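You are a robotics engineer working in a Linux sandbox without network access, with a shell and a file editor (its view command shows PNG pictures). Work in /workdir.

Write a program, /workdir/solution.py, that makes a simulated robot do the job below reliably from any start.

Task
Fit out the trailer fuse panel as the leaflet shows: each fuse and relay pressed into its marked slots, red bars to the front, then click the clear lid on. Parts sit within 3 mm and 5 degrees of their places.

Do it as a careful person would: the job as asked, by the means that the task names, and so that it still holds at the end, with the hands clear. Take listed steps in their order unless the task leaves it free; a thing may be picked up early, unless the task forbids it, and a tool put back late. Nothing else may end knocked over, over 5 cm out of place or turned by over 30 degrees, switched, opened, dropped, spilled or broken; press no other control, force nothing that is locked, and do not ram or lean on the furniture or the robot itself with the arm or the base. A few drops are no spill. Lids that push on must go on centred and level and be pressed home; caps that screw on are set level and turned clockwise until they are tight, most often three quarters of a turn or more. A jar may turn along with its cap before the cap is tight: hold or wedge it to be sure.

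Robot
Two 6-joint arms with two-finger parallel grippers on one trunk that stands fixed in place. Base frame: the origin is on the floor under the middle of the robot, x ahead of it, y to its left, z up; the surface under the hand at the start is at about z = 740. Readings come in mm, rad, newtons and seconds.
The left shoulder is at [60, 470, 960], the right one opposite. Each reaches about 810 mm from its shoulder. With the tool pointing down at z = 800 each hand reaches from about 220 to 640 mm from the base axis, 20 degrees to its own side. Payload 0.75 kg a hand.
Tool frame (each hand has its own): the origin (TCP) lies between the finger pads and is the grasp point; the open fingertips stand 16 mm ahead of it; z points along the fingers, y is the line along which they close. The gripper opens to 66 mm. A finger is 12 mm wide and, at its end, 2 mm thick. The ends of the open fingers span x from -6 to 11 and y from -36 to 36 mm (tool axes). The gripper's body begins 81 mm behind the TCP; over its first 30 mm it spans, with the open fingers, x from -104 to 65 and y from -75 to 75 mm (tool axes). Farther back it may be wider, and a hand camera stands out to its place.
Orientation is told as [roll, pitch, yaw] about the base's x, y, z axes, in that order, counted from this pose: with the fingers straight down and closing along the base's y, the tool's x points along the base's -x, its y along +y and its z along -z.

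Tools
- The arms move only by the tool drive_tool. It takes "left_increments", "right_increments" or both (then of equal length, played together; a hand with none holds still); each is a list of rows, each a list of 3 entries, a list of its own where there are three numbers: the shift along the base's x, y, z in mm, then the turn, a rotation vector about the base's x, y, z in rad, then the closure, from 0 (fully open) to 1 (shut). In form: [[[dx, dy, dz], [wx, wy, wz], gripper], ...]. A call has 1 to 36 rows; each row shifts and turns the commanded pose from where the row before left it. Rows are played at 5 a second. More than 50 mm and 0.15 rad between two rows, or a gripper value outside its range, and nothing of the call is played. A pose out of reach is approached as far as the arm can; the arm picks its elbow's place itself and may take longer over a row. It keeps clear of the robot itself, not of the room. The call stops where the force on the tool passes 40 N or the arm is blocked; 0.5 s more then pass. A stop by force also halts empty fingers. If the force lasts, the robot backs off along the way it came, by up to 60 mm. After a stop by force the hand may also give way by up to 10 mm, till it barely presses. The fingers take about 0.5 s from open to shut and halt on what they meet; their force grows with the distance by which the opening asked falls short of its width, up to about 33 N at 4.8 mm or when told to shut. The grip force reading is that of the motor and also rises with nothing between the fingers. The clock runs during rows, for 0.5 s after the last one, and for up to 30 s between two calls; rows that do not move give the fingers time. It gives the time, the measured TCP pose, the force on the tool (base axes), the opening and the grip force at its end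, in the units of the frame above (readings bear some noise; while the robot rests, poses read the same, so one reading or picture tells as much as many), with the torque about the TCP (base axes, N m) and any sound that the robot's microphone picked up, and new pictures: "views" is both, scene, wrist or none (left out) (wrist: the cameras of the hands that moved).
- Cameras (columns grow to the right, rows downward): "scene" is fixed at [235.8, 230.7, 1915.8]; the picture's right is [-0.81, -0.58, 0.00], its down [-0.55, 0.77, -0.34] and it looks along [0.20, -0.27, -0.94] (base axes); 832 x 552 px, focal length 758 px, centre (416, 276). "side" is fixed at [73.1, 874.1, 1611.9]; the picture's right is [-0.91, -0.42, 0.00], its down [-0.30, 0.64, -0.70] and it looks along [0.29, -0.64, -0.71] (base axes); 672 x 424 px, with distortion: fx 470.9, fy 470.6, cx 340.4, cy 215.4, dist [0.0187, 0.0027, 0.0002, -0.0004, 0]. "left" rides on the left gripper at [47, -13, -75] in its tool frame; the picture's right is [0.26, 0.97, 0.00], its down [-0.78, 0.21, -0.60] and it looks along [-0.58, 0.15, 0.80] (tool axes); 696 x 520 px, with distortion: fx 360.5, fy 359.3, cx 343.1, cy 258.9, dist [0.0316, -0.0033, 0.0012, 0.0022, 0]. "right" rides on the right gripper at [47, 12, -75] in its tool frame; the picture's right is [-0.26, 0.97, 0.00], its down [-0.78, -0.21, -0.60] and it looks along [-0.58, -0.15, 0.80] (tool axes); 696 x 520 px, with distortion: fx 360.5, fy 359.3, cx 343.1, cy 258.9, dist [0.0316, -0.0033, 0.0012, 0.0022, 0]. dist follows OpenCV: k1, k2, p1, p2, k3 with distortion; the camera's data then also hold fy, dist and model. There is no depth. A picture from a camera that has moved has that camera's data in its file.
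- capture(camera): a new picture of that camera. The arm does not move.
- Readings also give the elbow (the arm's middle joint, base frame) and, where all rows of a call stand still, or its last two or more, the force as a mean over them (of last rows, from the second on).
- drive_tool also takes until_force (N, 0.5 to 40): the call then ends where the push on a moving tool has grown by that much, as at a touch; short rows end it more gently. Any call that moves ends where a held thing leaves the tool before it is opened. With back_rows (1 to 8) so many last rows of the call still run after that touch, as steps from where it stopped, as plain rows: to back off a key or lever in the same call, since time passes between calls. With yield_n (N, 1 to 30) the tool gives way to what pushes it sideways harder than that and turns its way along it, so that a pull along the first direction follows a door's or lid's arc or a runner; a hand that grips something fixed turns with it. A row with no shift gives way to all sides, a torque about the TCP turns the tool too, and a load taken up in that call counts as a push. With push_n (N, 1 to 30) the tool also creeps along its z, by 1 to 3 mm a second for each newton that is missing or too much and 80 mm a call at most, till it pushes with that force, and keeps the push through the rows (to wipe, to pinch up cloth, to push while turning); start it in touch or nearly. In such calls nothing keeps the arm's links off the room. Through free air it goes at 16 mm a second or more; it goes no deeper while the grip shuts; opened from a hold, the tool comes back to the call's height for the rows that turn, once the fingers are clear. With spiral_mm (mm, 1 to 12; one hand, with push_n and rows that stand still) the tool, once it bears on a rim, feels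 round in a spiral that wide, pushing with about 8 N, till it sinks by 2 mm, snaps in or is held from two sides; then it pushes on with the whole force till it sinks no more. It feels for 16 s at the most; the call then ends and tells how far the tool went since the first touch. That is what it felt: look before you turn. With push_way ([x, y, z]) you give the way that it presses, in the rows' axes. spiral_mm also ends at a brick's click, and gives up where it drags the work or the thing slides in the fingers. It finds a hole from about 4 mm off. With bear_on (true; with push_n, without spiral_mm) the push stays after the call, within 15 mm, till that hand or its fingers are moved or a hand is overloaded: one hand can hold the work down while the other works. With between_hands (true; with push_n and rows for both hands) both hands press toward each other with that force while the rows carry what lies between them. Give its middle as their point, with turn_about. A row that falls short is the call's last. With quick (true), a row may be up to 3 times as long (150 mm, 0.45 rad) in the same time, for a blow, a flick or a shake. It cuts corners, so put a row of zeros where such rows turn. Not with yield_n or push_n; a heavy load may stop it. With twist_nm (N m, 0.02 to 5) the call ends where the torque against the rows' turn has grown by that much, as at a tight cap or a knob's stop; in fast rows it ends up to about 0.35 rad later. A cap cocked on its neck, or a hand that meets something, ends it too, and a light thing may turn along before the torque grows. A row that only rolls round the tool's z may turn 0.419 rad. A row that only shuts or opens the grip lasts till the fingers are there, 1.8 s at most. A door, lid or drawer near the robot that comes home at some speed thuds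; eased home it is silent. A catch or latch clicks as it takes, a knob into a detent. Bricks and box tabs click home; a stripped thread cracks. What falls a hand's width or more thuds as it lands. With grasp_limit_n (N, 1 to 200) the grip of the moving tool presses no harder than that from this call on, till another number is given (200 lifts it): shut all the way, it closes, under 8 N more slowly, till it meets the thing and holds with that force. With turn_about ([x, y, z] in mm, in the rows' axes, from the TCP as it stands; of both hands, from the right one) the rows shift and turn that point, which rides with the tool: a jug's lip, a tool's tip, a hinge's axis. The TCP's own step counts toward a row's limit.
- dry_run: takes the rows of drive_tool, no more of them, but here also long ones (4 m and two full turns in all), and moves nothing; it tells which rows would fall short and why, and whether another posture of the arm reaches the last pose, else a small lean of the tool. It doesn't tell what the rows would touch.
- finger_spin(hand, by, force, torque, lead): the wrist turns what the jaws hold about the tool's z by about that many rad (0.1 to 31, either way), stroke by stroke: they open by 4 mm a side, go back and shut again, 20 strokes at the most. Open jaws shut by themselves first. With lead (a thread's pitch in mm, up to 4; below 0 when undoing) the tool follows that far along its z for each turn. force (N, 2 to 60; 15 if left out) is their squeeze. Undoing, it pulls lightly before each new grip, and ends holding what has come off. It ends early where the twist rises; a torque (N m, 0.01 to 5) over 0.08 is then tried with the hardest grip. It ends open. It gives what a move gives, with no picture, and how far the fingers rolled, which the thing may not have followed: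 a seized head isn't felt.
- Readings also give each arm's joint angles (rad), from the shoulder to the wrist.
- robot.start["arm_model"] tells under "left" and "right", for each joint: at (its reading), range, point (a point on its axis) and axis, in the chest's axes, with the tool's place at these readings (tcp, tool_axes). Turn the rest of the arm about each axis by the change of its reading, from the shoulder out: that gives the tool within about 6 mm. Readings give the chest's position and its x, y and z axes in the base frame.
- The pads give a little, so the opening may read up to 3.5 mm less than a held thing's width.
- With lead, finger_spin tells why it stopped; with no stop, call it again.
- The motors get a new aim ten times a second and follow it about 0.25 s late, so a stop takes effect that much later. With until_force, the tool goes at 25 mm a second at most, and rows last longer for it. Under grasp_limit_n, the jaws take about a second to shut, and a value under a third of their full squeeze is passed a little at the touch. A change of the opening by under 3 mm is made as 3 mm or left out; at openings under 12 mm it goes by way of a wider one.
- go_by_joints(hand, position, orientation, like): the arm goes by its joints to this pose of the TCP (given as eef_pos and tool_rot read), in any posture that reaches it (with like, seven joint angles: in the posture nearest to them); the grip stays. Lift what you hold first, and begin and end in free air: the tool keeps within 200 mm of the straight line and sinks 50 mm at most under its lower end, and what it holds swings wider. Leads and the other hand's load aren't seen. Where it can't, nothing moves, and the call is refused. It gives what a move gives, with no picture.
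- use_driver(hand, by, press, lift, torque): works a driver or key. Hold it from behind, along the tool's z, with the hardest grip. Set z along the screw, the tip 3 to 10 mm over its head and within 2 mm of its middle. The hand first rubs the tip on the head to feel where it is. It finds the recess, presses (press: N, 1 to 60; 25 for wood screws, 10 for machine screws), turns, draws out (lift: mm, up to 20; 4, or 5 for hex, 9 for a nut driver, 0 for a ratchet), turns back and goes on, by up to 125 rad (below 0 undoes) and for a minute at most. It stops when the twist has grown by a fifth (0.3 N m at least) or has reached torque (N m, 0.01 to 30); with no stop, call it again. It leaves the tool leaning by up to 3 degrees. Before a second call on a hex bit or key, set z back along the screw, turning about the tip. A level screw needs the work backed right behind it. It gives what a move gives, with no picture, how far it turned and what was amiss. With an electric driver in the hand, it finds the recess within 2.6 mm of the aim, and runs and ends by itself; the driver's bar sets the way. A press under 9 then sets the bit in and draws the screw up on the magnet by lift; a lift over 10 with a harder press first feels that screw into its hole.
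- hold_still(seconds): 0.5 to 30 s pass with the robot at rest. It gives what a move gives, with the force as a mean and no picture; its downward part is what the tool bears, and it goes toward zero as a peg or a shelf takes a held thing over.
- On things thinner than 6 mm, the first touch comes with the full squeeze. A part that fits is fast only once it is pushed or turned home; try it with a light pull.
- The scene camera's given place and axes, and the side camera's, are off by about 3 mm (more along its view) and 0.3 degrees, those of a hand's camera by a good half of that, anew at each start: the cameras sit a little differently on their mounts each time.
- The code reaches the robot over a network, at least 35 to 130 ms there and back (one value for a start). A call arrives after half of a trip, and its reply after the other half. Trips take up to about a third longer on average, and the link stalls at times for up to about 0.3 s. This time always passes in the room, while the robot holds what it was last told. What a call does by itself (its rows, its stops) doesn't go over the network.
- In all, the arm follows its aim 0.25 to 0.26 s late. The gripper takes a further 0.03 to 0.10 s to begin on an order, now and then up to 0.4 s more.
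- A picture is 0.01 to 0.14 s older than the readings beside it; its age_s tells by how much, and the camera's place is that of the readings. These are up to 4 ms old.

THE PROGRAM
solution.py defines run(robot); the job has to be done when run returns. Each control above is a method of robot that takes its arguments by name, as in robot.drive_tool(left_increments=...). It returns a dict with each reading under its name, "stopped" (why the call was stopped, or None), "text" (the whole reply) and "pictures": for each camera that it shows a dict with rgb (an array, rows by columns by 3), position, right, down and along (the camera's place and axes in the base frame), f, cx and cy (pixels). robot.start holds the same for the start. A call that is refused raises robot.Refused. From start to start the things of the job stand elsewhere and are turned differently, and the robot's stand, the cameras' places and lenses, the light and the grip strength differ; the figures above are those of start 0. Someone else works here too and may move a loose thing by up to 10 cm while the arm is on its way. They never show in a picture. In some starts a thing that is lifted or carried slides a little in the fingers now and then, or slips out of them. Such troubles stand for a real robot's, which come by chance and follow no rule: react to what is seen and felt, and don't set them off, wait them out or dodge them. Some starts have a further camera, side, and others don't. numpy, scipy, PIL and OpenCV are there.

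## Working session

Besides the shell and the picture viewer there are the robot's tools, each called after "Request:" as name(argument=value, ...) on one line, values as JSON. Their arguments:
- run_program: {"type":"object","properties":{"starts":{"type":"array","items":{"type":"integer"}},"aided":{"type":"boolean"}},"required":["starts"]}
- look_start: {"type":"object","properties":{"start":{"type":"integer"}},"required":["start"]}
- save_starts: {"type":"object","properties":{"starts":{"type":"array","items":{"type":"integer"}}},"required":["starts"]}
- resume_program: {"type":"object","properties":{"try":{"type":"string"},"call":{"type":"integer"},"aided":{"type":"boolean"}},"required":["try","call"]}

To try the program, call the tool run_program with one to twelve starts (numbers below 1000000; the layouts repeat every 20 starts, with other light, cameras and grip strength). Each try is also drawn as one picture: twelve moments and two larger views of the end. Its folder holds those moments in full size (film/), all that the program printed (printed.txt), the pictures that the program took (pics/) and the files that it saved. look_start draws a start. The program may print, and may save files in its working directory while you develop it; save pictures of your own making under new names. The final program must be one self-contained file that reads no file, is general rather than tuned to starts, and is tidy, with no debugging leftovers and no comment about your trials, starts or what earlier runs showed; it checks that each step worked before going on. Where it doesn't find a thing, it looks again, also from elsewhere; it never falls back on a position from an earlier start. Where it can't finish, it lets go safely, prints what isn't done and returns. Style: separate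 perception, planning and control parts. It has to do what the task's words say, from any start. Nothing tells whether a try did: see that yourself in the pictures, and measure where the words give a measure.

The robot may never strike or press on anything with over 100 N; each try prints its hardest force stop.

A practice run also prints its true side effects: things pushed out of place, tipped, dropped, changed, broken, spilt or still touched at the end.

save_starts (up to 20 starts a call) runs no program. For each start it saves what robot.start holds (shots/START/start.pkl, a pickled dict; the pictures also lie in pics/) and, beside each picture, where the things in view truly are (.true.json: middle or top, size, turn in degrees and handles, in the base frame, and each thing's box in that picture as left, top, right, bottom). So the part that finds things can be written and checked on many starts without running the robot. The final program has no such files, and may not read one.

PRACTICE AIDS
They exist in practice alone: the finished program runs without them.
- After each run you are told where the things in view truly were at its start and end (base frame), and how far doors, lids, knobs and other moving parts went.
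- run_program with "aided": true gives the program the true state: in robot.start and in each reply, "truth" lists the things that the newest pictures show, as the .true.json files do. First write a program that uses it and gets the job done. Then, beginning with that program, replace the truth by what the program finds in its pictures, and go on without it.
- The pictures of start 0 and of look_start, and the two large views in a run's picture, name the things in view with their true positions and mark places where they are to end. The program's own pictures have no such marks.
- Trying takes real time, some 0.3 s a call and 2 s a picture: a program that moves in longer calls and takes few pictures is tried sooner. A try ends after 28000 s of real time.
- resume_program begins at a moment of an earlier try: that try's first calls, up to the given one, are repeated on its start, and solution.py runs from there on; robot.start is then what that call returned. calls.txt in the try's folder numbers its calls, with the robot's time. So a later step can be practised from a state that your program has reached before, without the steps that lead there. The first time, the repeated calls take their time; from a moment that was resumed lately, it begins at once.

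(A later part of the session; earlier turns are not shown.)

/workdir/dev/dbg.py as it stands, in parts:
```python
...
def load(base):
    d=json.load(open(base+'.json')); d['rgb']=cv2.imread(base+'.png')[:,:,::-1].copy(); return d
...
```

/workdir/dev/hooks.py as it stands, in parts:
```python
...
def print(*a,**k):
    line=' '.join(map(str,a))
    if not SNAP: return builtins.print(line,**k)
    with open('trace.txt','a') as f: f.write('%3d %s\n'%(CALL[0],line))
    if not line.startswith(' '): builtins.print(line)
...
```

```bash
cd /workdir; ls runs | tail -8; ls runs/045_start3; grep -n -E "==|push|pull|unheard|eased|left at|Trying|DEAF|WEAK" runs/045_start3/trace.txt | cut -c1-170 | head -150
```

```text
044_start108
044_start109
044_start110
044_start111
045_start105
045_start106
045_start14
045_start3
calls.txt
film
film.png
log.pkl
pics
printed.txt
solution.py
state089.pkl
state233.pkl
state377.pkl
trace.txt
v005_panel.jpg
v007_panel.jpg
v009_panel.jpg
v011_panel.jpg
v014_panel.jpg
v016_panel.jpg
v018_panel.jpg
v020_panel.jpg
v027_locate.jpg
v030_locate.jpg
v033_hold.jpg
v036_hold.jpg
v036_panel.jpg
v038_hold.jpg
v038_panel.jpg
v040_hold.jpg
v040_panel.jpg
v052_locate.jpg
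v052_panel.jpg
v059_locate.jpg
v063_locate.jpg
v065_locate.jpg
v068_hold.jpg
v071_hold.jpg
v071_panel.jpg
v073_hold.jpg
v073_panel.jpg
v075_hold.jpg
v075_panel.jpg
v078_hold.jpg
v078_panel.jpg
v082_hold.jpg
v082_panel.jpg
v087_hold.jpg
v087_panel.jpg
v097_locate.jpg
v099_locate.jpg
v101_locate.jpg
v108_hold.jpg
v111_hold.jpg
v111_panel.jpg
v113_hold.jpg
v113_panel.jpg
v116_hold.jpg
v116_panel.jpg
v126_locate.jpg
v126_panel.jpg
v133_locate.jpg
v136_locate.jpg
v139_locate.jpg
v142_hold.jpg
v145_hold.jpg
v145_panel.jpg
v147_hold.jpg
v147_panel.jpg
v149_hold.jpg
v149_panel.jpg
v151_hold.jpg
v151_panel.jpg
v166_hold.jpg
v166_panel.jpg
v174_locate.jpg
v174_panel.jpg
v181_locate.jpg
v184_locate.jpg
v186_locate.jpg
v189_hold.jpg
v192_hold.jpg
v192_panel.jpg
v194_hold.jpg
v194_panel.jpg
v196_hold.jpg
v196_panel.jpg
v205_locate.jpg
v205_panel.jpg
v212_locate.jpg
v215_locate.jpg
v218_hold.jpg
v221_hold.jpg
v221_panel.jpg
v223_hold.jpg
v223_panel.jpg
v226_hold.jpg
v226_panel.jpg
v231_hold.jpg
v231_panel.jpg
v241_locate.jpg
v244_locate.jpg
v251_hold.jpg
v254_hold.jpg
v254_panel.jpg
v256_hold.jpg
v256_panel.jpg
v258_hold.jpg
v258_panel.jpg
v260_hold.jpg
v260_panel.jpg
v269_locate.jpg
v269_panel.jpg
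v276_locate.jpg
v278_locate.jpg
v281_hold.jpg
v284_hold.jpg
v284_panel.jpg
v286_hold.jpg
v286_panel.jpg
v289_hold.jpg
v289_panel.jpg
v291_hold.jpg
v291_panel.jpg
v306_hold.jpg
v306_panel.jpg
v314_locate.jpg
v314_panel.jpg
v321_locate.jpg
v323_locate.jpg
v325_locate.jpg
v328_hold.jpg
v331_hold.jpg
v331_panel.jpg
v333_hold.jpg
v333_panel.jpg
v335_hold.jpg
v335_panel.jpg
v344_locate.jpg
v344_panel.jpg
v351_locate.jpg
v355_locate.jpg
v358_hold.jpg
v361_hold.jpg
v361_panel.jpg
v363_hold.jpg
v363_panel.jpg
v365_hold.jpg
v365_panel.jpg
v367_hold.jpg
v367_panel.jpg
v370_hold.jpg
v370_panel.jpg
v375_hold.jpg
v375_panel.jpg
v379_hold.jpg
v382_hold.jpg
v382_panel.jpg
v384_hold.jpg
v384_panel.jpg
v386_hold.jpg
v386_panel.jpg
v388_hold.jpg
v388_panel.jpg
v390_hold.jpg
v390_panel.jpg
v399_locate.jpg
v399_panel.jpg
15: 22   == the TAIL relay right [ 0.   1.6 23.4  7.9 -7.9 89.8]
32: 41    push 1 0 [-0.9 -0.2 -6.8 -0.3  0.1  0.1] [0.2 1.3 7.2]
33: 42    push 3 0 [-0.9 -0.2 -6.5 -0.3  0.1  0.1] [-2.6 -1.3  8.4]
34: 43    push 6 0 [-0.8 -0.2 -5.1 -0.2  0.2  0.2] [-0.3  0.3 10.2]
35: 44    push 10 0 [-0.8 -0.  -4.1 -0.2  0.2  0. ] [-1.1 -0.1 15.3]
36: 45    push 14 0 [-0.9 -0.3 -3.7 -0.2  0.4  0. ] [ 0.3  1.2 18.6]
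37: 46    push 18 0 [-1.  -0.3 -3.3 -0.1  0.4  0. ] [-2.2 -0.6 21.4]
38: 47    push 21 0 [-1.  -0.2 -2.9 -0.1  0.4  0. ] [-0.8  0.6 22.9]
40: 48    push 24 0 [-0.9 -0.2  0.8 -0.1  0.3  0. ] [ 1.8  2.8 23.2]
41: 49    eased [-0.5 -0.   0.5  0.1 -0.   0.1] [-4.2 -3.8  3.1]
44: 52    left at [ 0.4  0.1 -0.3  0.1 -0.1 -0.5]
47: 54   == the STOP relay right [ -0.1   0.   23.5  31.3  -0.  177.3]
76: 82    WEAK
77: 83    push 1 0 [ 0.4 -0.2 -7.  -0.3 -0.1 -0.2] [-3.9 -3.5  9.1]
78: 84    push 3 0 [ 0.3 -0.2 -5.3 -0.2 -0.1 -0.2] [-6.  -5.6 11.6]
79: 85    push 6 0 [ 0.3 -0.3 -4.3 -0.5 -0.3 -0.1] [-1.  -2.  16.2]
80: 86    eased [ 0.5 -0.2 -4.3 -0.5 -0.3 -0.1] [-4.5 -4.3  9. ]
83: 87    unheard [ 0.5 -0.2 -4.4 -0.4 -0.4 -0. ]
84: 89 Trying again, since the STOP relay doesn't click home.
87: 92   == the STOP relay right [  0.    0.1  23.5  15.7 -15.7  89. ]
94:103    pull 0 0.2539391937389155 [ 3.4  3.9 -0.7]
95:104    pull 4 0.6629298693984538 [ 4.5  5.5 -2.8]
96:105    pull 8 2.273666904912602 [ 1.8  2.  -5.4]
97:106    pull 12 8.910701206278304 [ 0.4  0.7 -2.9]
110:117    push 1 0 [-0.  -0.6 -6.9 -0.3  0.1  0. ] [-3.2 -2.1  8.6]
111:118    push 3 0 [ 0.1 -0.6 -5.2 -0.2  0.2  0. ] [-5.5 -5.1 10.6]
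112:119    push 6 0 [ 0.2 -0.6 -4.5 -0.1  0.4 -0. ] [-4.6 -3.4 14.3]
113:120    push 10 0 [-0.1 -0.6 -3.7 -0.   0.4 -0. ] [-4.2 -3.9 17.9]
114:121    push 14 0 [-0.3 -0.4 -3.1 -0.1  0.5 -0.1] [-2.1 -0.3 22.3]
116:122    push 18 0 [-0.4 -0.5  0.6  0.1  0.4 -0. ] [-0.1  0.1 23.9]
117:123    eased [-0.2 -0.4  0.4  0.   0.4 -0. ] [-4.1 -4.   5.9]
120:126    left at [ 0.1 -0.3  0.1  0.8  0.3 -0.2]
123:128   == the TURN relay right [  1.4  -0.   23.4  46.6  -0.  173.9]
146:151    DEAF
147:152    push 1 0 [ 0.1 -0.1 -7.5 -0.4 -0.2 -0.3] [ 0.5 -0.2  6. ]
148:153    push 3 0 [ 0.1 -0.  -6.9 -0.4 -0.2 -0.2] [-2.9 -2.9  8.5]
149:154    push 6 0 [ 0.1  0.  -5.5 -0.5 -0.3 -0.2] [-0.6 -0.6  9.7]
150:155    push 10 0 [-0.1 -0.2 -4.2 -0.7 -0.3 -0.2] [ 0.5 -0.3 15.8]
151:156    push 14 0 [-0.1 -0.2 -3.9 -0.7 -0.3 -0.1] [-2.6 -2.1 18.4]
152:157    push 18 0 [-0.1 -0.1 -3.2 -0.7 -0.3 -0.1] [ 0.2 -1.  22.7]
154:158    push 21 0 [-0.3 -0.   0.5 -0.6 -0.2 -0.2] [ 3.6  4.  23.7]
155:159    push 24 0 [-0.2  0.1  0.5 -0.7 -0.3 -0.2] [-5.  -4.  26.9]
156:160    push 18 3 [-0.3  0.5  0.6  2.1  0.   0. ] [-5.5 -5.8 22.8]
157:161    push 18 -3 [-0.1 -1.6  1.4 -3.8 -0.3 -0.4] [ 2.8  1.3 24. ]
158:162    push 27 0 [-0.3 -0.7  2.  -1.2  0.1  0. ] [-4.  -2.3 28.1]
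159:163    push 21 5 [-0.2  1.4  2.4  4.5 -0.3  0.1] [-7.2 -7.  25.3]
160:164    push 21 -5 [-0.1 -1.7  2.6 -5.7 -0.5 -0.5] [ 2.7  0.9 27.6]
161:165    eased [ 0.2 -0.6  1.6 -0.9 -0.2 -0.3] [-4.9 -4.1  4. ]
164:166    unheard [-0.   0.3 -0.6  2.8  0.1  0.3]
165:167    pull 0 0.18863917666169527 [ 0.1  1.3 -0.4]
166:168    pull 4 0.6140216079433003 [ 1.1  2.5 -7.9]
167:169    pull 8 0.7417545505062435 [ 1.3  2.4 -9.3]
168:170    pull 12 0.848835330601446 [  1.7   2.2 -10.8]
171:174    left at [ 0.2  0.7  0.5 -0.2  0.  -0.2]
174:176   == the 50 A fuse left [ -2.8   0.   21.1   0.  -40.    0. ]
193:197    push 1 0 [-0.3  0.6 -8.   0.3  0.1 -0.2] [-3.2  5.   5.7]
194:198    push 3 0 [-0.4  0.9 -5.5  0.3  0.1 -0.1] [-2.2  3.5  6.6]
195:199    push 6 0 [-0.6  1.  -4.3  0.5  0.1 -0.1] [ 0.3  1.4 10.6]
196:200    push 10 0 [-0.6  1.1 -3.4  0.5  0.2  0.2] [-1.7  4.  15.6]
198:201    push 14 0 [-0.7  0.4  0.6  0.3  0.2 -0.2] [-0.5  1.1 17.1]
199:202    eased [-0.4  0.6  0.5  0.3  0.4  0.1] [0.1 1.3 3.8]
202:205    left at [ 0.   0.3 -0.1 -0.2 -0.3  0.2]
205:207   == the 40 A fuse left [  0.1   0.   21.5   0.  -20.    0. ]
223:226    WEAK
224:227    push 1 0 [-0.5  1.  -7.1  0.4  0.3  0.1] [0.  0.1 6.5]
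225:228    push 3 0 [-0.3  0.8 -4.5  0.4  0.3  0.2] [ 1.3 -0.5  7.8]
226:229    push 6 0 [-0.5  1.3 -3.4  0.6  0.1  0.1] [ 0.4  0.4 12.7]
227:230    eased [-0.3  1.2 -3.4  0.6  0.1  0.2] [-2.1  2.8  4.3]
230:231    unheard [-0.2  1.2 -3.4  0.5  0.1  0.1]
231:233 Trying again, since the 40 A fuse doesn't click home.
234:236   == the 40 A fuse right [ -0.1   0.   21.5  31.3  -0.  177.3]
240:246    pull 0 0.6084209423235052 [ 0.8  3.  -4.3]
241:247    pull 4 1.170922903767405 [ 1.4  2.6 -5.8]
242:248    pull 8 2.6599687944030848 [ 0.4  1.1 -5.8]
243:249    pull 12 3.0606333156823666 [ 0.3  0.3 -5.6]
258:261    push 1 0 [ 0.1 -0.6 -8.8 -0.5 -0.1 -0.4] [-0.1  0.4  4.3]
259:262    push 3 0 [-0.2 -0.4 -7.8 -0.6 -0.1 -0.3] [0.7 0.6 6.5]
260:263    push 6 0 [-0.2  0.1 -5.3 -0.4 -0.1 -0.3] [0.2 1.2 7.6]
261:264    push 10 0 [-0.3  0.2 -3.4 -0.3 -0.1 -0.3] [-1.1 -1.  14.1]
263:265    push 14 0 [-0.2  0.2  0.8 -0.2 -0.3 -0.2] [ 1.1  1.3 15.3]
264:266    eased [ 0.   0.   0.6 -0.2 -0.2 -0.3] [1.3 1.2 5.8]
267:269    left at [ 0.  -0.7 -0.3  0.1  0.5  0.2]
270:271   == the 30 A fuse left [  1.6   0.   21.4   0.  -10.    0. ]
290:291    DEAF
291:292    push 1 0 [ 0.  -0.  -7.6  0.2  0.1  0.3] [ 2.  -2.   5.1]
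292:293    push 3 0 [ 0.1 -0.4 -5.2  0.2  0.1  0.4] [-2.3  3.6  6.1]
293:294    push 6 0 [-0.1 -0.1 -3.6  0.3  0.1  0.3] [ 2.2 -0.9 11.2]
294:295    push 10 0 [-0.3  0.  -2.9  0.4  0.1  0.3] [ 0.6  0.3 15.1]
296:296    push 14 0 [-0.4 -0.4  1.1  0.3  0.   0.2] [ 1.4 -0.5 16.8]
297:297    push 18 0 [-0.5 -0.3  1.3  0.3  0.1  0.2] [ 0.9  0.8 22.5]
298:298    push 21 0 [-0.6 -0.3  1.4  0.5  0.2  0.1] [ 4.  -3.3 27. ]
299:299    push 24 0 [-0.6 -0.4  1.3  0.5  0.3  0.3] [ 2.3 -2.  27.6]
300:300    push 18 3 [-0.5 -1.2  1.5 -2.5  0.3  0.4] [-3.1  5.2 21.2]
301:301    push 18 -3 [-0.3  0.6  1.6  3.3 -0.   0.5] [ 3.1 -2.5 23.7]
302:302    push 27 0 [-0.4  0.1  1.8  0.8  0.3  0.5] [-1.7  2.2 25.5]
303:303    push 21 5 [-0.6 -1.7  2.3 -4.8  0.2  0.6] [-2.6  4.2 23.1]
304:304    push 21 -5 [-0.4  0.7  1.5  5.3 -0.1  0.3] [ 3.3 -1.9 27.5]
305:305    eased [ 0.1 -0.1  1.5  0.6  0.2  0.6] [-1.2  1.6 -0.3]
308:306    unheard [-0.1  0.3  0.2  1.2  0.2  0.4]
309:307    pull 0 0.29120492640140583 [ 0.9 -1.7 -7. ]
310:308    pull 4 0.6776204014645373 [ 1.2 -1.4 -9.4]
311:309    pull 8 0.7745879273182936 [  0.   -0.2 -10.4]
312:310    pull 12 2.646278302121459 [ -0.7   2.1 -10.2]
315:314    left at [ 0.5 -1.8  0.5 -0.  -0.8  0.3]
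318:316   == the 20 A fuse left [  1.6   0.   21.4   0.  -10.    0. ]
336:336    push 1 0 [-0.3  1.5 -7.5  0.7  0.1 -0.1] [0.2 0.1 5.7]
337:337    push 3 0 [-0.5  1.1 -5.4  0.7  0.2 -0.1] [ 1.1 -0.6  4.9]
338:338    push 6 0 [-0.5  1.2 -3.7  0.6  0.1 -0. ] [0.4 0.9 9.8]
339:339    push 10 0 [-0.4  1.3 -2.8  0.9 -0.   0. ] [ 0.9 -0.6 14.4]
341:340    push 14 0 [-0.4  0.6  1.1  0.6 -0.   0.1] [-0.9  1.1 16.1]
342:341    eased [-0.3  0.8  1.1  0.6 -0.1  0.1] [-1.2  1.9  4.6]
345:344    left at [-0.1  0.1 -0.2 -0.2  0.1  0.4]
348:346   == the lid right [ -1.6   0.   61.4  15.7  -0.  179.3]
373:370    WEAK
374:371    push 1 0 [-0.7 -1.  -1.5 -1.2  0.3  0.4] [-0.8 -0.7  6.8]
375:372    push 3 0 [-0.7 -1.1 -1.4 -1.2  0.3  0.4] [1.  1.5 8.9]
376:373    push 6 0 [-0.9 -1.2 -1.4 -1.4  0.6  0.4] [ 3.1  3.9 13.6]
377:374    eased [-0.4 -0.9 -1.6 -1.2  0.3  0.3] [-3.4 -3.4  3.4]
380:375    unheard [-0.  -0.  -1.6 -0.  -0.4  0.2]
381:376    pull 0 1.763422652168856 [-2.5 -1.6 -1.4]
382:377    pull 4 5.0149914991970945 [-3.6 -3.  -2.4]
383:377 Trying again, since the lid doesn't click home.
401:391    push 1 0 [ 0.1 -0.3 -1.6 -0.3  0.2 -0.1] [1.2 1.7 3.4]
402:392    push 3 0 [-0.5 -0.9 -1.3 -0.5  0.3 -0. ] [ 1.6  1.9 10.4]
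403:393    push 6 0 [-0.7 -1.  -1.2 -0.6  0.4 -0. ] [-1.9 -1.9 11.7]
404:394    push 10 0 [-0.8 -0.9 -1.1 -0.7  0.4 -0. ] [-1.8 -1.2 14. ]
406:395    push 14 0 [-0.3 -0.9 -0.2 -0.6  0.3 -0.1] [-1.5 -0.6 17.4]
407:396    eased [-0.2 -1.  -0.2 -0.6  0.2 -0. ] [2.4 2.7 6.5]
410:399    left at [-0.3  0.2  0.6 -0.   0.5  0.1]
```

```bash
cd /workdir; cat dev/hooks.py; python3 - <<'E'
import pickle
L=pickle.load(open('runs/045_start3/log.pkl','rb'))
print(type(L),len(L)); print(L[306] if len(L)>306 else None)
E
```

```text
import pickle, builtins, time, traceback
np.set_printoptions(suppress=True,linewidth=200,precision=1)
D6=np.array([1,1,1,1/DEG,1/DEG,1/DEG])
SNAP=False; LOG=[]; OUT=[]; CALL=[0]
def print(*a,**k):
    line=' '.join(map(str,a))
    if not SNAP: return builtins.print(line,**k)
    with open('trace.txt','a') as f: f.write('%3d %s\n'%(CALL[0],line))
    if not line.startswith(' '): builtins.print(line)
def draw(v,items,s=2.,crop=None,gam=.7,text='',pad=25):
    im=((v.rgb[:,:,::-1]/255.)**gam*255); im[v.free==0]*=np.array([1,.8,.8]); im=im.astype(np.uint8); pts=[]
    for shape,pose in items:
        e=edge_evidence(v,shape,pose,2,())
        if e is None: continue
        _,pos,w,px=e; good=((np.abs(pos)<.9)&(w>.12)).any(1); pts.append((px,good))
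    if crop=='auto' and pts:
        P=np.vstack([p for p,_ in pts]); c=(P.min(0)+P.max(0))/2; r=max(np.ptp(P,axis=0))/2+pad; o=c-r; s=s/(2*r); size=(int(round(2*r*s)),)*2
    else:
        if crop=='auto': s=s/im.shape[1]
        o=np.zeros(2); size=(int(im.shape[1]*s),int(im.shape[0]*s))
    im=cv2.warpAffine(im,np.array([[s,0,-o[0]*s],[0,s,-o[1]*s]]),size,flags=cv2.INTER_CUBIC)
    for px,good in pts:
        for p,g in zip(px,good): cv2.circle(im,tuple(np.round((p-o)*s*16).astype(int).tolist()),int(16*max(.7,min(1.6,s*.5))),(0,255,0) if g else (255,0,255),-1,cv2.LINE_AA,4)
    cv2.putText(im,text,(4,16),0,.55,(0,0,0),3); cv2.putText(im,text,(4,16),0,.55,(0,255,255),1)
    return im
def snap(v,items,name,guess=None):
    if not SNAP: return
    cv2.imwrite('v%03d_%s.jpg'%(CALL[0],name),draw(v,items,480,'auto',pad=50),[cv2.IMWRITE_JPEG_QUALITY,92])
    LOG.append(('view',CALL[0],name,v.pose.copy(),[o for _,o in v.riders],[p.copy() for _,p in items],guess))
class Rec:
    def __init__(s,robot): s.r=robot; s.start=robot.start; s.Refused=robot.Refused
    def __getattr__(s,name):
        def call(**kw):
            r=getattr(s.r,name)(**kw); CALL[0]+=1; LOG.append((name,CALL[0],kw,{k:v for k,v in r.items() if k!='pictures'}))
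            extra=[l[:150] for l in r['text'].split('\n') if any(w in l.lower() for w in ('sound','click','thud','heard','slip','short','stopp'))]
            if r.get('stopped') or extra: print('   !!',name,r.get('stopped'),extra)
            return r
        return call
if 'run' in globals():
    _run=run
    def run(robot):
        t0=time.process_time()
        try: _run(Rec(robot))
        finally:
            pickle.dump(LOG,open('log.pkl','wb')); print('   cpu %.0f s'%(time.process_time()-t0))
DEBUG=False

class _P(pickle.Pickler):
    def persistent_id(s,o):
        if isinstance(o,Rec): return 'robot'
        if isinstance(o,type) and globals().get(o.__name__) is o: return o.__name__
        for n in ('RELAY','FUSE','LID','BLOCK','PANEL'):
            if o is globals()[n]: return n
    def reducer_override(s,o):
        if isinstance(o,View):
            return View,(dict(rgb=o.rgb.astype(np.uint8),f=o.focal[0],fy=o.focal[1],cx=o.centre[0],cy=o.centre[1],dist=o.lens),o.pose),dict(free=o.free,riders=o.riders)
        return NotImplemented
def dump(obj,name):
    import gzip
    try:
        for a in getattr(obj,'arms',{}).values(): a.reply={k:v for k,v in a.reply.items() if k!='pictures'}
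        with gzip.open(name,'wb',1) as f: _P(f).dump(obj)
    except Exception as e: print('   dump failed',repr(e))
def restore(path,robot=None):
    import gzip
    class U(pickle.Unpickler):
        def persistent_load(s,n): return robot if n=='robot' else globals()[n]
    return U(gzip.open(path)).load()
def yaw_of(pose): return np.arctan2(pose[1,0],pose[0,0])
if 'Job' in globals():
    _persist=Job.persist
    def _pers(s,step,*a):
        def wrapped(*a):
            try: return step(*a)
            except Trouble:
                if SNAP: dump(s,'state%03d.pkl'%CALL[0])
                raise
        return _persist(s,wrapped,*a)
    Job.persist=_pers
<class 'list'> 554
('drive_tool', 225, {'left_increments': [[[0.0, -9.947598300641403e-14, -1.3333333333332575], [-1.810287195445328e-16, -1.266650516287524e-16, 9.836257482023432e-17], 1.0], [[0.0, 4.263256414560601e-14, -1.3333333333332575], [1.810287195445328e-16, 4.447431107511209e-17, -2.483632338287571e-16], 1.0], [[0.0, -7.105427357601002e-14, -1.3333333333333712], [-1.3303928451416369e-16, 4.485656228908561e-18, 2.2183103625177512e-16], 1.0], [[0.0, 0.0, 0.0], [0.0, 0.0, 0.0], 1.0]], 'views': 'none'}, {'stopped': None, 'text': "t: 471.9\nleft_eef_pos: [431.0, -48.0, 798.3]\nleft_tool_rot: [-0.031, -0.375, -1.504]\nleft_ft_force: [-1.9, 1.5, 3.0]\nleft_torque: [0.03, 0.0, 0.05]\nleft_width: 6.8\nleft_gripper_force: 32.7\nleft_joint angles: [0.873, 1.047, 0.0, 0.775, 0.283, 1.049, -0.747]\nleft_elbow: [246.1, 247.8, 1057.9]\nright_eef_pos: [247.0, -514.3, 1012.7]\nright_tool_rot: [0.063, -0.014, -0.026]\nright_ft_force: [0.2, 0.0, 0.1]\nright_torque: [0.01, -0.02, 0.01]\nright_width: 45.4\nright_gripper_force: 0.2\nright_joint angles: [-0.3, -0.548, 0.0, 2.236, 0.065, 1.459, -0.283]\nright_elbow: [-41.0, -438.9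, 1246.9]\nleft joints allow a turn about the tool's z of: [2.269, -3.665]\nchest position: [0.0, 0.0, 959.8]\nchest axes: [[1.0, 0.0, 0.0], [0.0, 1.0, 0.0], [0.0, 0.0, 1.0]]", 't': 471.9, 'left_eef_pos': [431.0, -48.0, 798.3], 'left_tool_rot': [-0.031, -0.375, -1.504], 'left_ft_force': [-1.9, 1.5, 3.0], 'left_torque': [0.03, 0.0, 0.05], 'left_width': 6.8, 'left_gripper_force': 32.7, 'left_joint angles': [0.873, 1.047, 0.0, 0.775, 0.283, 1.049, -0.747], 'left_elbow': [246.1, 247.8, 1057.9], 'right_eef_pos': [247.0, -514.3, 1012.7], 'right_tool_rot': [0.063, -0.014, -0.026], 'right_ft_force': [0.2, 0.0, 0.1], 'right_torque': [0.01, -0.02, 0.01], 'right_width': 45.4, 'right_gripper_force': 0.2, 'right_joint angles': [-0.3, -0.548, 0.0, 2.236, 0.065, 1.459, -0.283], 'right_elbow': [-41.0, -438.9, 1246.9], "left joints allow a turn about the tool's z of": [2.269, -3.665], 'chest position': [0.0, 0.0, 959.8], 'chest axes': [[1.0, 0.0, 0.0], [0.0, 1.0, 0.0], [0.0, 0.0, 1.0]], 'truth': [{'name': 'plug-in relay', 'centre': [474.0, 22.0, 778.0], 'size': [28.0, 28.0, 37.0], 'yaw': -91.0, 'tilt': 2, 'foot_top_z': [759.0, 797.0]}, {'name': 'plug-in relay', 'centre': [474.0, -30.0, 778.0], 'size': [28.0, 28.0, 37.0], 'yaw': -90.0, 'tilt': 1, 'foot_top_z': [759.0, 797.0]}, {'name': 'plug-in relay', 'centre': [474.0, -82.0, 778.0], 'size': [28.0, 28.0, 37.0], 'yaw': -90.0, 'tilt': 0, 'foot_top_z': [759.0, 796.0]}, {'name': 'maxi fuse', 'centre': [457.0, 223.0, 765.0], 'size': [29.0, 9.0, 34.0], 'yaw': -60.0, 'tilt': 0, 'foot_top_z': [747.0, 782.0]}, {'name': 'maxi fuse', 'centre': [378.0, 177.0, 765.0], 'size': [29.0, 9.0, 34.0], 'yaw': -60.0, 'tilt': 0, 'foot_top_z': [747.0, 782.0]}, {'name': 'maxi fuse', 'centre': [429.0, -48.0, 784.0], 'size': [29.0, 9.0, 34.0], 'yaw': -90.0, 'tilt':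 0, 'foot_top_z': [767.0, 801.0]}, {'name': 'maxi fuse', 'centre': [429.0, -87.0, 775.0], 'size': [29.0, 9.0, 34.0], 'yaw': -90.0, 'tilt': 0, 'foot_top_z': [757.0, 792.0]}, {'name': 'clear panel lid', 'centre': [297.0, 2.0, 770.0], 'size': [168.0, 96.0, 60.0], 'yaw': -99.0, 'tilt': 0, 'foot_top_z': [740.0, 800.0]}, {'name': 'wooden relay block', 'centre': [432.0, -217.0, 750.0], 'size': [60.0, 190.0, 20.0], 'yaw': -102.0, 'tilt': 0, 'foot_top_z': [740.0, 760.0]}, {'name': 'fuse panel leaflet', 'centre': [682.0, -89.0, 873.0], 'size': [420.0, 193.0, 265.0], 'yaw': -83.0, 'tilt': 0, 'foot_top_z': [740.0, 1005.0]}, {'name': 'wooden fuse block', 'centre': [437.0, 211.0, 750.0], 'size': [60.0, 190.0, 20.0], 'yaw': -60.0, 'tilt': 0, 'foot_top_z': [740.0, 760.0]}, {'name': 'banded short socket', 'centre': [435.0, 380.0, 759.0], 'size': [25.0, 25.0, 38.0], 'yaw': -77.0, 'tilt': 0, 'foot_top_z': [740.0, 778.0]}, {'name': 'banded deep socket', 'centre': [520.0, 380.0, 778.0], 'size': [25.0, 25.0, 77.0], 'yaw': -109.0, 'tilt': 0, 'foot_top_z': [740.0, 817.0]}, {'name': 'banded short socket', 'centre': [360.0, 385.0, 759.0], 'size': [23.0, 23.0, 38.0], 'yaw': -61.0, 'tilt': 0, 'foot_top_z': [740.0, 778.0]}]})
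```

```bash
cd /workdir; cat > dev/t95.py <<'E'
import pickle,sys,glob
def show(run,lo,hi,names=('maxi fuse','plug-in relay')):
    L=pickle.load(open(run+'/log.pkl','rb'))
    for e in L:
        if e[0]=='drive_tool' and lo<=e[1]<=hi and 'truth' in e[3] and e[2].get('views')!='none':
            print(e[1],[(t['centre'],t['tilt']) for t in e[3]['truth'] if t['name'] in names and t['centre'][2]>770])
show('runs/045_start3',286,345,('maxi fuse',))
E
python3 dev/t95.py; grep -n -E "DEAF|pull|unheard|left at" runs/045_start105/trace.txt runs/045_start106/trace.txt runs/045_start14/trace.txt | cut -c1-150
```

```text
286 [([428.0, -11.0, 798.0], 1), ([429.0, -50.0, 775.0], 0), ([429.0, -87.0, 775.0], 0)]
289 [([431.0, -11.0, 787.0], 1), ([429.0, -50.0, 775.0], 0), ([429.0, -87.0, 775.0], 0)]
291 [([429.0, -10.0, 786.0], 0), ([429.0, -50.0, 775.0], 0), ([429.0, -87.0, 775.0], 0)]
306 [([429.0, -10.0, 775.0], 1), ([429.0, -50.0, 775.0], 0), ([429.0, -87.0, 775.0], 0)]
314 [([429.0, -10.0, 780.0], 1), ([429.0, -50.0, 775.0], 0), ([429.0, -87.0, 775.0], 0)]
321 [([429.0, -10.0, 780.0], 1), ([429.0, -50.0, 775.0], 0), ([429.0, -87.0, 775.0], 0)]
323 [([429.0, -10.0, 780.0], 1), ([429.0, -50.0, 775.0], 0), ([429.0, -87.0, 775.0], 0)]
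325 [([429.0, -10.0, 780.0], 1), ([429.0, -50.0, 775.0], 0), ([429.0, -87.0, 775.0], 0)]
328 [([445.0, 229.0, 798.0], 2), ([429.0, -10.0, 780.0], 1), ([429.0, -50.0, 775.0], 0), ([429.0, -87.0, 775.0], 0)]
331 [([426.0, 32.0, 803.0], 2), ([429.0, -10.0, 780.0], 1), ([429.0, -50.0, 775.0], 0), ([429.0, -87.0, 775.0], 0)]
333 [([429.0, 27.0, 797.0], 0), ([429.0, -10.0, 780.0], 1), ([429.0, -50.0, 775.0], 0), ([429.0, -87.0, 775.0], 0)]
335 [([429.0, 27.0, 785.0], 1), ([429.0, -10.0, 780.0], 1), ([429.0, -50.0, 775.0], 0), ([429.0, -87.0, 775.0], 0)]
344 [([429.0, 27.0, 775.0], 0), ([429.0, -10.0, 780.0], 1), ([429.0, -50.0, 775.0], 0), ([429.0, -87.0, 775.0], 0)]
runs/045_start105/trace.txt:45: 52    left at [ 0.2  0.1 -0.2  0.  -0.1 -0.1]
runs/045_start105/trace.txt:86: 80    unheard [-0.5 -0.2 -4.8  0.1  0.3 -0.2]
runs/045_start105/trace.txt:95: 94    pull 0 0.6065730180212086 [ 1.9  2.5 -2.8]
runs/045_start105/trace.txt:96: 95    pull 4 1.887334396653614 [ 2.6  2.3 -5.3]
runs/045_start105/trace.txt:97: 96    pull 8 3.966389014326637 [ 0.6  0.2 -1.7]
runs/045_start105/trace.txt:128:122    left at [ 0.   0.1  0.   0.1 -0.1 -0. ]
runs/045_start105/trace.txt:148:143    DEAF
runs/045_start105/trace.txt:168:158    unheard [-0.  -0.  -0.1 -0.5  0.7  0.1]
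runs/045_start105/trace.txt:169:159    pull 0 0.06758419075276834 [4.  4.3 1.1]
runs/045_start105/trace.txt:170:160    pull 4 0.21185756741374462 [ 2.   3.4 -6.4]
runs/045_start105/trace.txt:171:161    pull 8 0.36164854698006366 [ -2.6  -1.  -10.8]
runs/045_start105/trace.txt:172:162    pull 12 2.4954900859694362 [ -4.2  -1.9 -11.3]
runs/045_start105/trace.txt:175:166    left at [-0.5 -0.1  1.4  0.2  0.2  0.7]
runs/045_start105/trace.txt:207:197    left at [ 0.1 -1.  -0.2  0.1  0.3 -0. ]
runs/045_start105/trace.txt:233:221    unheard [-0.2  0.4 -5.1  0.2 -0.2  0.2]
runs/045_start105/trace.txt:242:235    pull 0 0.16359258002421484 [ 4.2  4.  -5.6]
runs/045_start105/trace.txt:243:236    pull 4 2.6501697907482367 [ 1.8  2.7 -3.6]
runs/045_start105/trace.txt:244:237    pull 8 3.768090467519528 [ 1.9  2.4 -2.8]
runs/045_start105/trace.txt:271:260    left at [ 0.4 -0.2  0.1  0.3 -0.2 -0.2]
runs/045_start105/trace.txt:291:280    DEAF
runs/045_start105/trace.txt:309:295    unheard [-0.1  0.1  0.5 -0.1  0.2 -0.1]
runs/045_start105/trace.txt:310:296    pull 0 0.35315233230471677 [ 2.8  4.2 -8. ]
runs/045_start105/trace.txt:311:297    pull 4 0.8933076594129261 [  3.2   3.2 -10.4]
runs/045_start105/trace.txt:312:298    pull 8 0.9078499021118205 [  3.1   3.2 -10.5]
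runs/045_start105/trace.txt:313:299    pull 12 1.3688756056660623 [  2.9   3.4 -12.5]
runs/045_start105/trace.txt:316:303    left at [ 0.2 -0.   0.1  0.1 -0.1  0.4]
runs/045_start105/trace.txt:348:335    left at [ 0.1 -1.  -0.2 -0.   0.3  0.2]
runs/045_start105/trace.txt:394:364    unheard [-0.1  1.2 -1.3  0.1  0.4 -0.2]
runs/045_start105/trace.txt:395:365    pull 0 0.2667867281368217 [ 1.4  1.6 -2.3]
runs/045_start105/trace.txt:396:366    pull 4 3.667817485670753 [-0.1 -0.2 -2.6]
runs/045_start105/trace.txt:398:367    pull 0 2.818434381161069 [ 1.9  0.7 -4.5]
runs/045_start105/trace.txt:399:368    pull 4 3.9226883604495697 [ 1.2  1.7 -4.5]
runs/045_start105/trace.txt:436:390    left at [ 0.3 -0.5  0.2  0.2 -0.3 -0.3]
runs/045_start106/trace.txt:37: 44    DEAF
runs/045_start106/trace.txt:55: 59    unheard [ 0.2 -0.2 -0.4 -0.3 -2.6 -0. ]
runs/045_start106/trace.txt:56: 60    pull 0 0.021372177968714823 [ 3.1  2.1 -1.1]
runs/045_start106/trace.txt:57: 61    pull 4 0.10949839644069925 [ 1.   0.4 -7.3]
runs/045_start106/trace.txt:58: 62    pull 8 0.1624043221484044 [-0.3 -0.6 -9.4]
runs/045_start106/trace.txt:59: 63    pull 12 0.5873611154856917 [  1.4   1.7 -12. ]
runs/045_start106/trace.txt:62: 67    left at [ 1.7 -0.1  0.8 -0.1  0.6 -0.1]
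runs/045_start106/trace.txt:94: 98    left at [ 0.  -0.  -0.1  0.1  0.3  0.4]
runs/045_start106/trace.txt:115:122    left at [ 0.9  0.3 -0.   0.2 -0.3 -0.4]
runs/045_start106/trace.txt:156:179    unheard [ 0.1  0.3 -4.9 -0.3  0.2  0.3]
runs/045_start106/trace.txt:168:208    pull 0 0.18014503885478916 [ 2.8 -1.7  0.1]
runs/045_start106/trace.txt:169:209    pull 4 1.9322185178347127 [ 1.9 -0.9 -2.4]
runs/045_start106/trace.txt:170:210    pull 8 3.454349854899533 [ 3.7 -1.  -1.2]
runs/045_start106/trace.txt:192:229    left at [-0.1  0.1  0.  -0.   0.3 -0.7]
runs/045_start106/trace.txt:221:256    DEAF
runs/045_start106/trace.txt:239:271    unheard [ 0.  -0.8  0.9 -1.9  0.1 -0.1]
runs/045_start106/trace.txt:240:272    pull 0 0.14914070419808922 [-0.8 -0.5 -1.1]
runs/045_start106/trace.txt:241:273    pull 4 0.5634803048212689 [-3.3  2.2 -5.1]
runs/045_start106/trace.txt:242:274    pull 8 0.7098243236440567 [-0.1 -0.6 -8.3]
runs/045_start106/trace.txt:243:275    pull 12 1.0014540982783728 [ 1.4 -1.  -9.3]
runs/045_start106/trace.txt:246:279    left at [ 0.2  0.2  0.   0.3 -0.3  0.4]
runs/045_start106/trace.txt:276:309    left at [-0.   0.6 -0.3 -0.1 -0.  -0. ]
runs/045_start106/trace.txt:307:337    unheard [-0.1  0.1 -5.   0.2  0.2 -0.4]
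runs/045_start106/trace.txt:316:351    pull 0 0.00037413397035379603 [ 5.   5.2 -1.9]
runs/045_start106/trace.txt:317:352    pull 4 0.37436222716792145 [ 2.6  2.4 -3.8]
runs/045_start106/trace.txt:318:353    pull 8 0.5745004521847932 [ 4.   4.2 -5.7]
runs/045_start106/trace.txt:319:354    pull 12 11.541963857257315 [ 2.7  2.1 -3.3]
runs/045_start106/trace.txt:350:380    left at [ 0.1 -1.  -0.1  0.2 -0.8 -0.7]
runs/045_start106/trace.txt:370:400    DEAF
runs/045_start106/trace.txt:388:415    unheard [-0.6  2.6  0.7  0.3  0.2  0.1]
runs/045_start106/trace.txt:389:416    pull 0 0.339587794443446 [-1.2  0.2 -1.6]
runs/045_start106/trace.txt:390:417    pull 4 0.45426530225336137 [ 3.2 -2.7 -2.7]
runs/045_start106/trace.txt:391:418    pull 8 0.7117498721893298 [-2.   1.8 -7.9]
runs/045_start106/trace.txt:392:419    pull 12 1.0141737387673402 [-0.8  1.4 -9.3]
runs/045_start106/trace.txt:395:423    left at [ 0.1 -1.1  0.7  0.1  0.3 -0.4]
runs/045_start106/trace.txt:433:459    left at [-0.2  0.1  0.4  0.   0.4 -0.1]
runs/045_start14/trace.txt:38: 44    unheard [-0.4 -0.1 -5.6 -0.  -0.2  0.4]
runs/045_start14/trace.txt:47: 58    pull 0 0.09142774299903067 [ 3.8  2.2 -2.9]
runs/045_start14/trace.txt:48: 59    pull 4 0.5886498704380756 [ 2.6  2.  -4.8]
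runs/045_start14/trace.txt:49: 60    pull 8 4.075947851012984 [ 0.8  0.1 -2.5]
runs/045_start14/trace.txt:71: 79    left at [ 0.   0.   0.1  0.2  0.1 -0.2]
runs/045_start14/trace.txt:90: 98    DEAF
runs/045_start14/trace.txt:108:113    unheard [ 0.1  0.2 -0.4  2.3 -0.1  0.3]
runs/045_start14/trace.txt:109:114    pull 0 0.21306688778497573 [ 1.3  2.7 -4.8]
runs/045_start14/trace.txt:110:115    pull 4 0.32490083569848593 [ 2.1  3.1 -8.4]
runs/045_start14/trace.txt:111:116    pull 8 0.5589217239746631 [ 4.   3.7 -9.7]
runs/045_start14/trace.txt:112:117    pull 12 0.6509410320697953 [  2.7   2.6 -12.7]
runs/045_start14/trace.txt:115:121    left at [0.1 0.7 0.4 0.1 0.1 0.2]
runs/045_start14/trace.txt:145:151    left at [ 0.2 -0.6  0.2  0.7  0.2 -0.2]
runs/045_start14/trace.txt:172:176    unheard [-0.1  0.2 -4.  -0.1 -0.1  0.2]
runs/045_start14/trace.txt:181:190    pull 0 0.31748705413906464 [ 4.3  3.  -5.8]
runs/045_start14/trace.txt:182:191    pull 4 0.9960255314705364 [ 4.4  2.4 -5.6]
runs/045_start14/trace.txt:183:192    pull 8 2.379680302511929 [ 2.3  1.3 -6.3]
runs/045_start14/trace.txt:184:193    pull 12 2.767306466623154 [ 0.8  1.7 -6.2]
runs/045_start14/trace.txt:193:202    left at [ 0.3 -0.5 -0.2  0.2 -0.  -0.2]
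runs/045_start14/trace.txt:215:224    DEAF
runs/045_start14/trace.txt:233:239    unheard [-0.1 -0.9  0.2  1.4 -0.6  0.2]
runs/045_start14/trace.txt:234:240    pull 0 0.0924278222639714 [ 5.5  4.9 -2.2]
runs/045_start14/trace.txt:235:241    pull 4 0.16138529101124277 [ 4.1  4.3 -6.7]
runs/045_start14/trace.txt:236:242    pull 8 0.2939484755056583 [  6.2   4.5 -10.6]
runs/045_start14/trace.txt:237:243    pull 12 0.22737974394556204 [  5.    4.7 -11.2]
runs/045_start14/trace.txt:240:247    left at [ 0.   0.1  0.1 -0.3  0.2  0.5]
runs/045_start14/trace.txt:268:275    left at [ 0.2 -0.8 -0.  -0.2 -0.4 -0. ]
runs/045_start14/trace.txt:295:300    unheard [-0.1 -0.6 -4.4 -0.1 -0.3  0.2]
runs/045_start14/trace.txt:304:314    pull 0 0.048310346719290465 [ 3.4  4.  -1.4]
runs/045_start14/trace.txt:305:315    pull 4 1.9962257454969858 [ 5.   4.7 -3.6]
runs/045_start14/trace.txt:306:316    pull 8 4.322572804073161 [ 0.6  1.  -3.1]
runs/045_start14/trace.txt:326:333    left at [ 0.4 -0.1 -0.1  0.2 -0.4  0.1]
runs/045_start14/trace.txt:349:355    DEAF
runs/045_start14/trace.txt:367:370    unheard [ 0.2 -0.4 -0.6 -0.1 -0.3  0.1]
runs/045_start14/trace.txt:368:371    pull 0 0.20755664730711487 [ 0.3  2.4 -7.5]
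runs/045_start14/trace.txt:369:372    pull 4 0.22275626473299326 [  0.8   2.7 -12.6]
runs/045_start14/trace.txt:370:373    pull 8 0.14423731194528955 [  3.9   3.6 -13.2]
runs/045_start14/trace.txt:371:374    pull 12 0.2662701340066178 [  1.1   2.6 -16.8]
runs/045_start14/trace.txt:374:378    left at [-0.3  0.3  0.5 -0.   0.4 -0. ]
```

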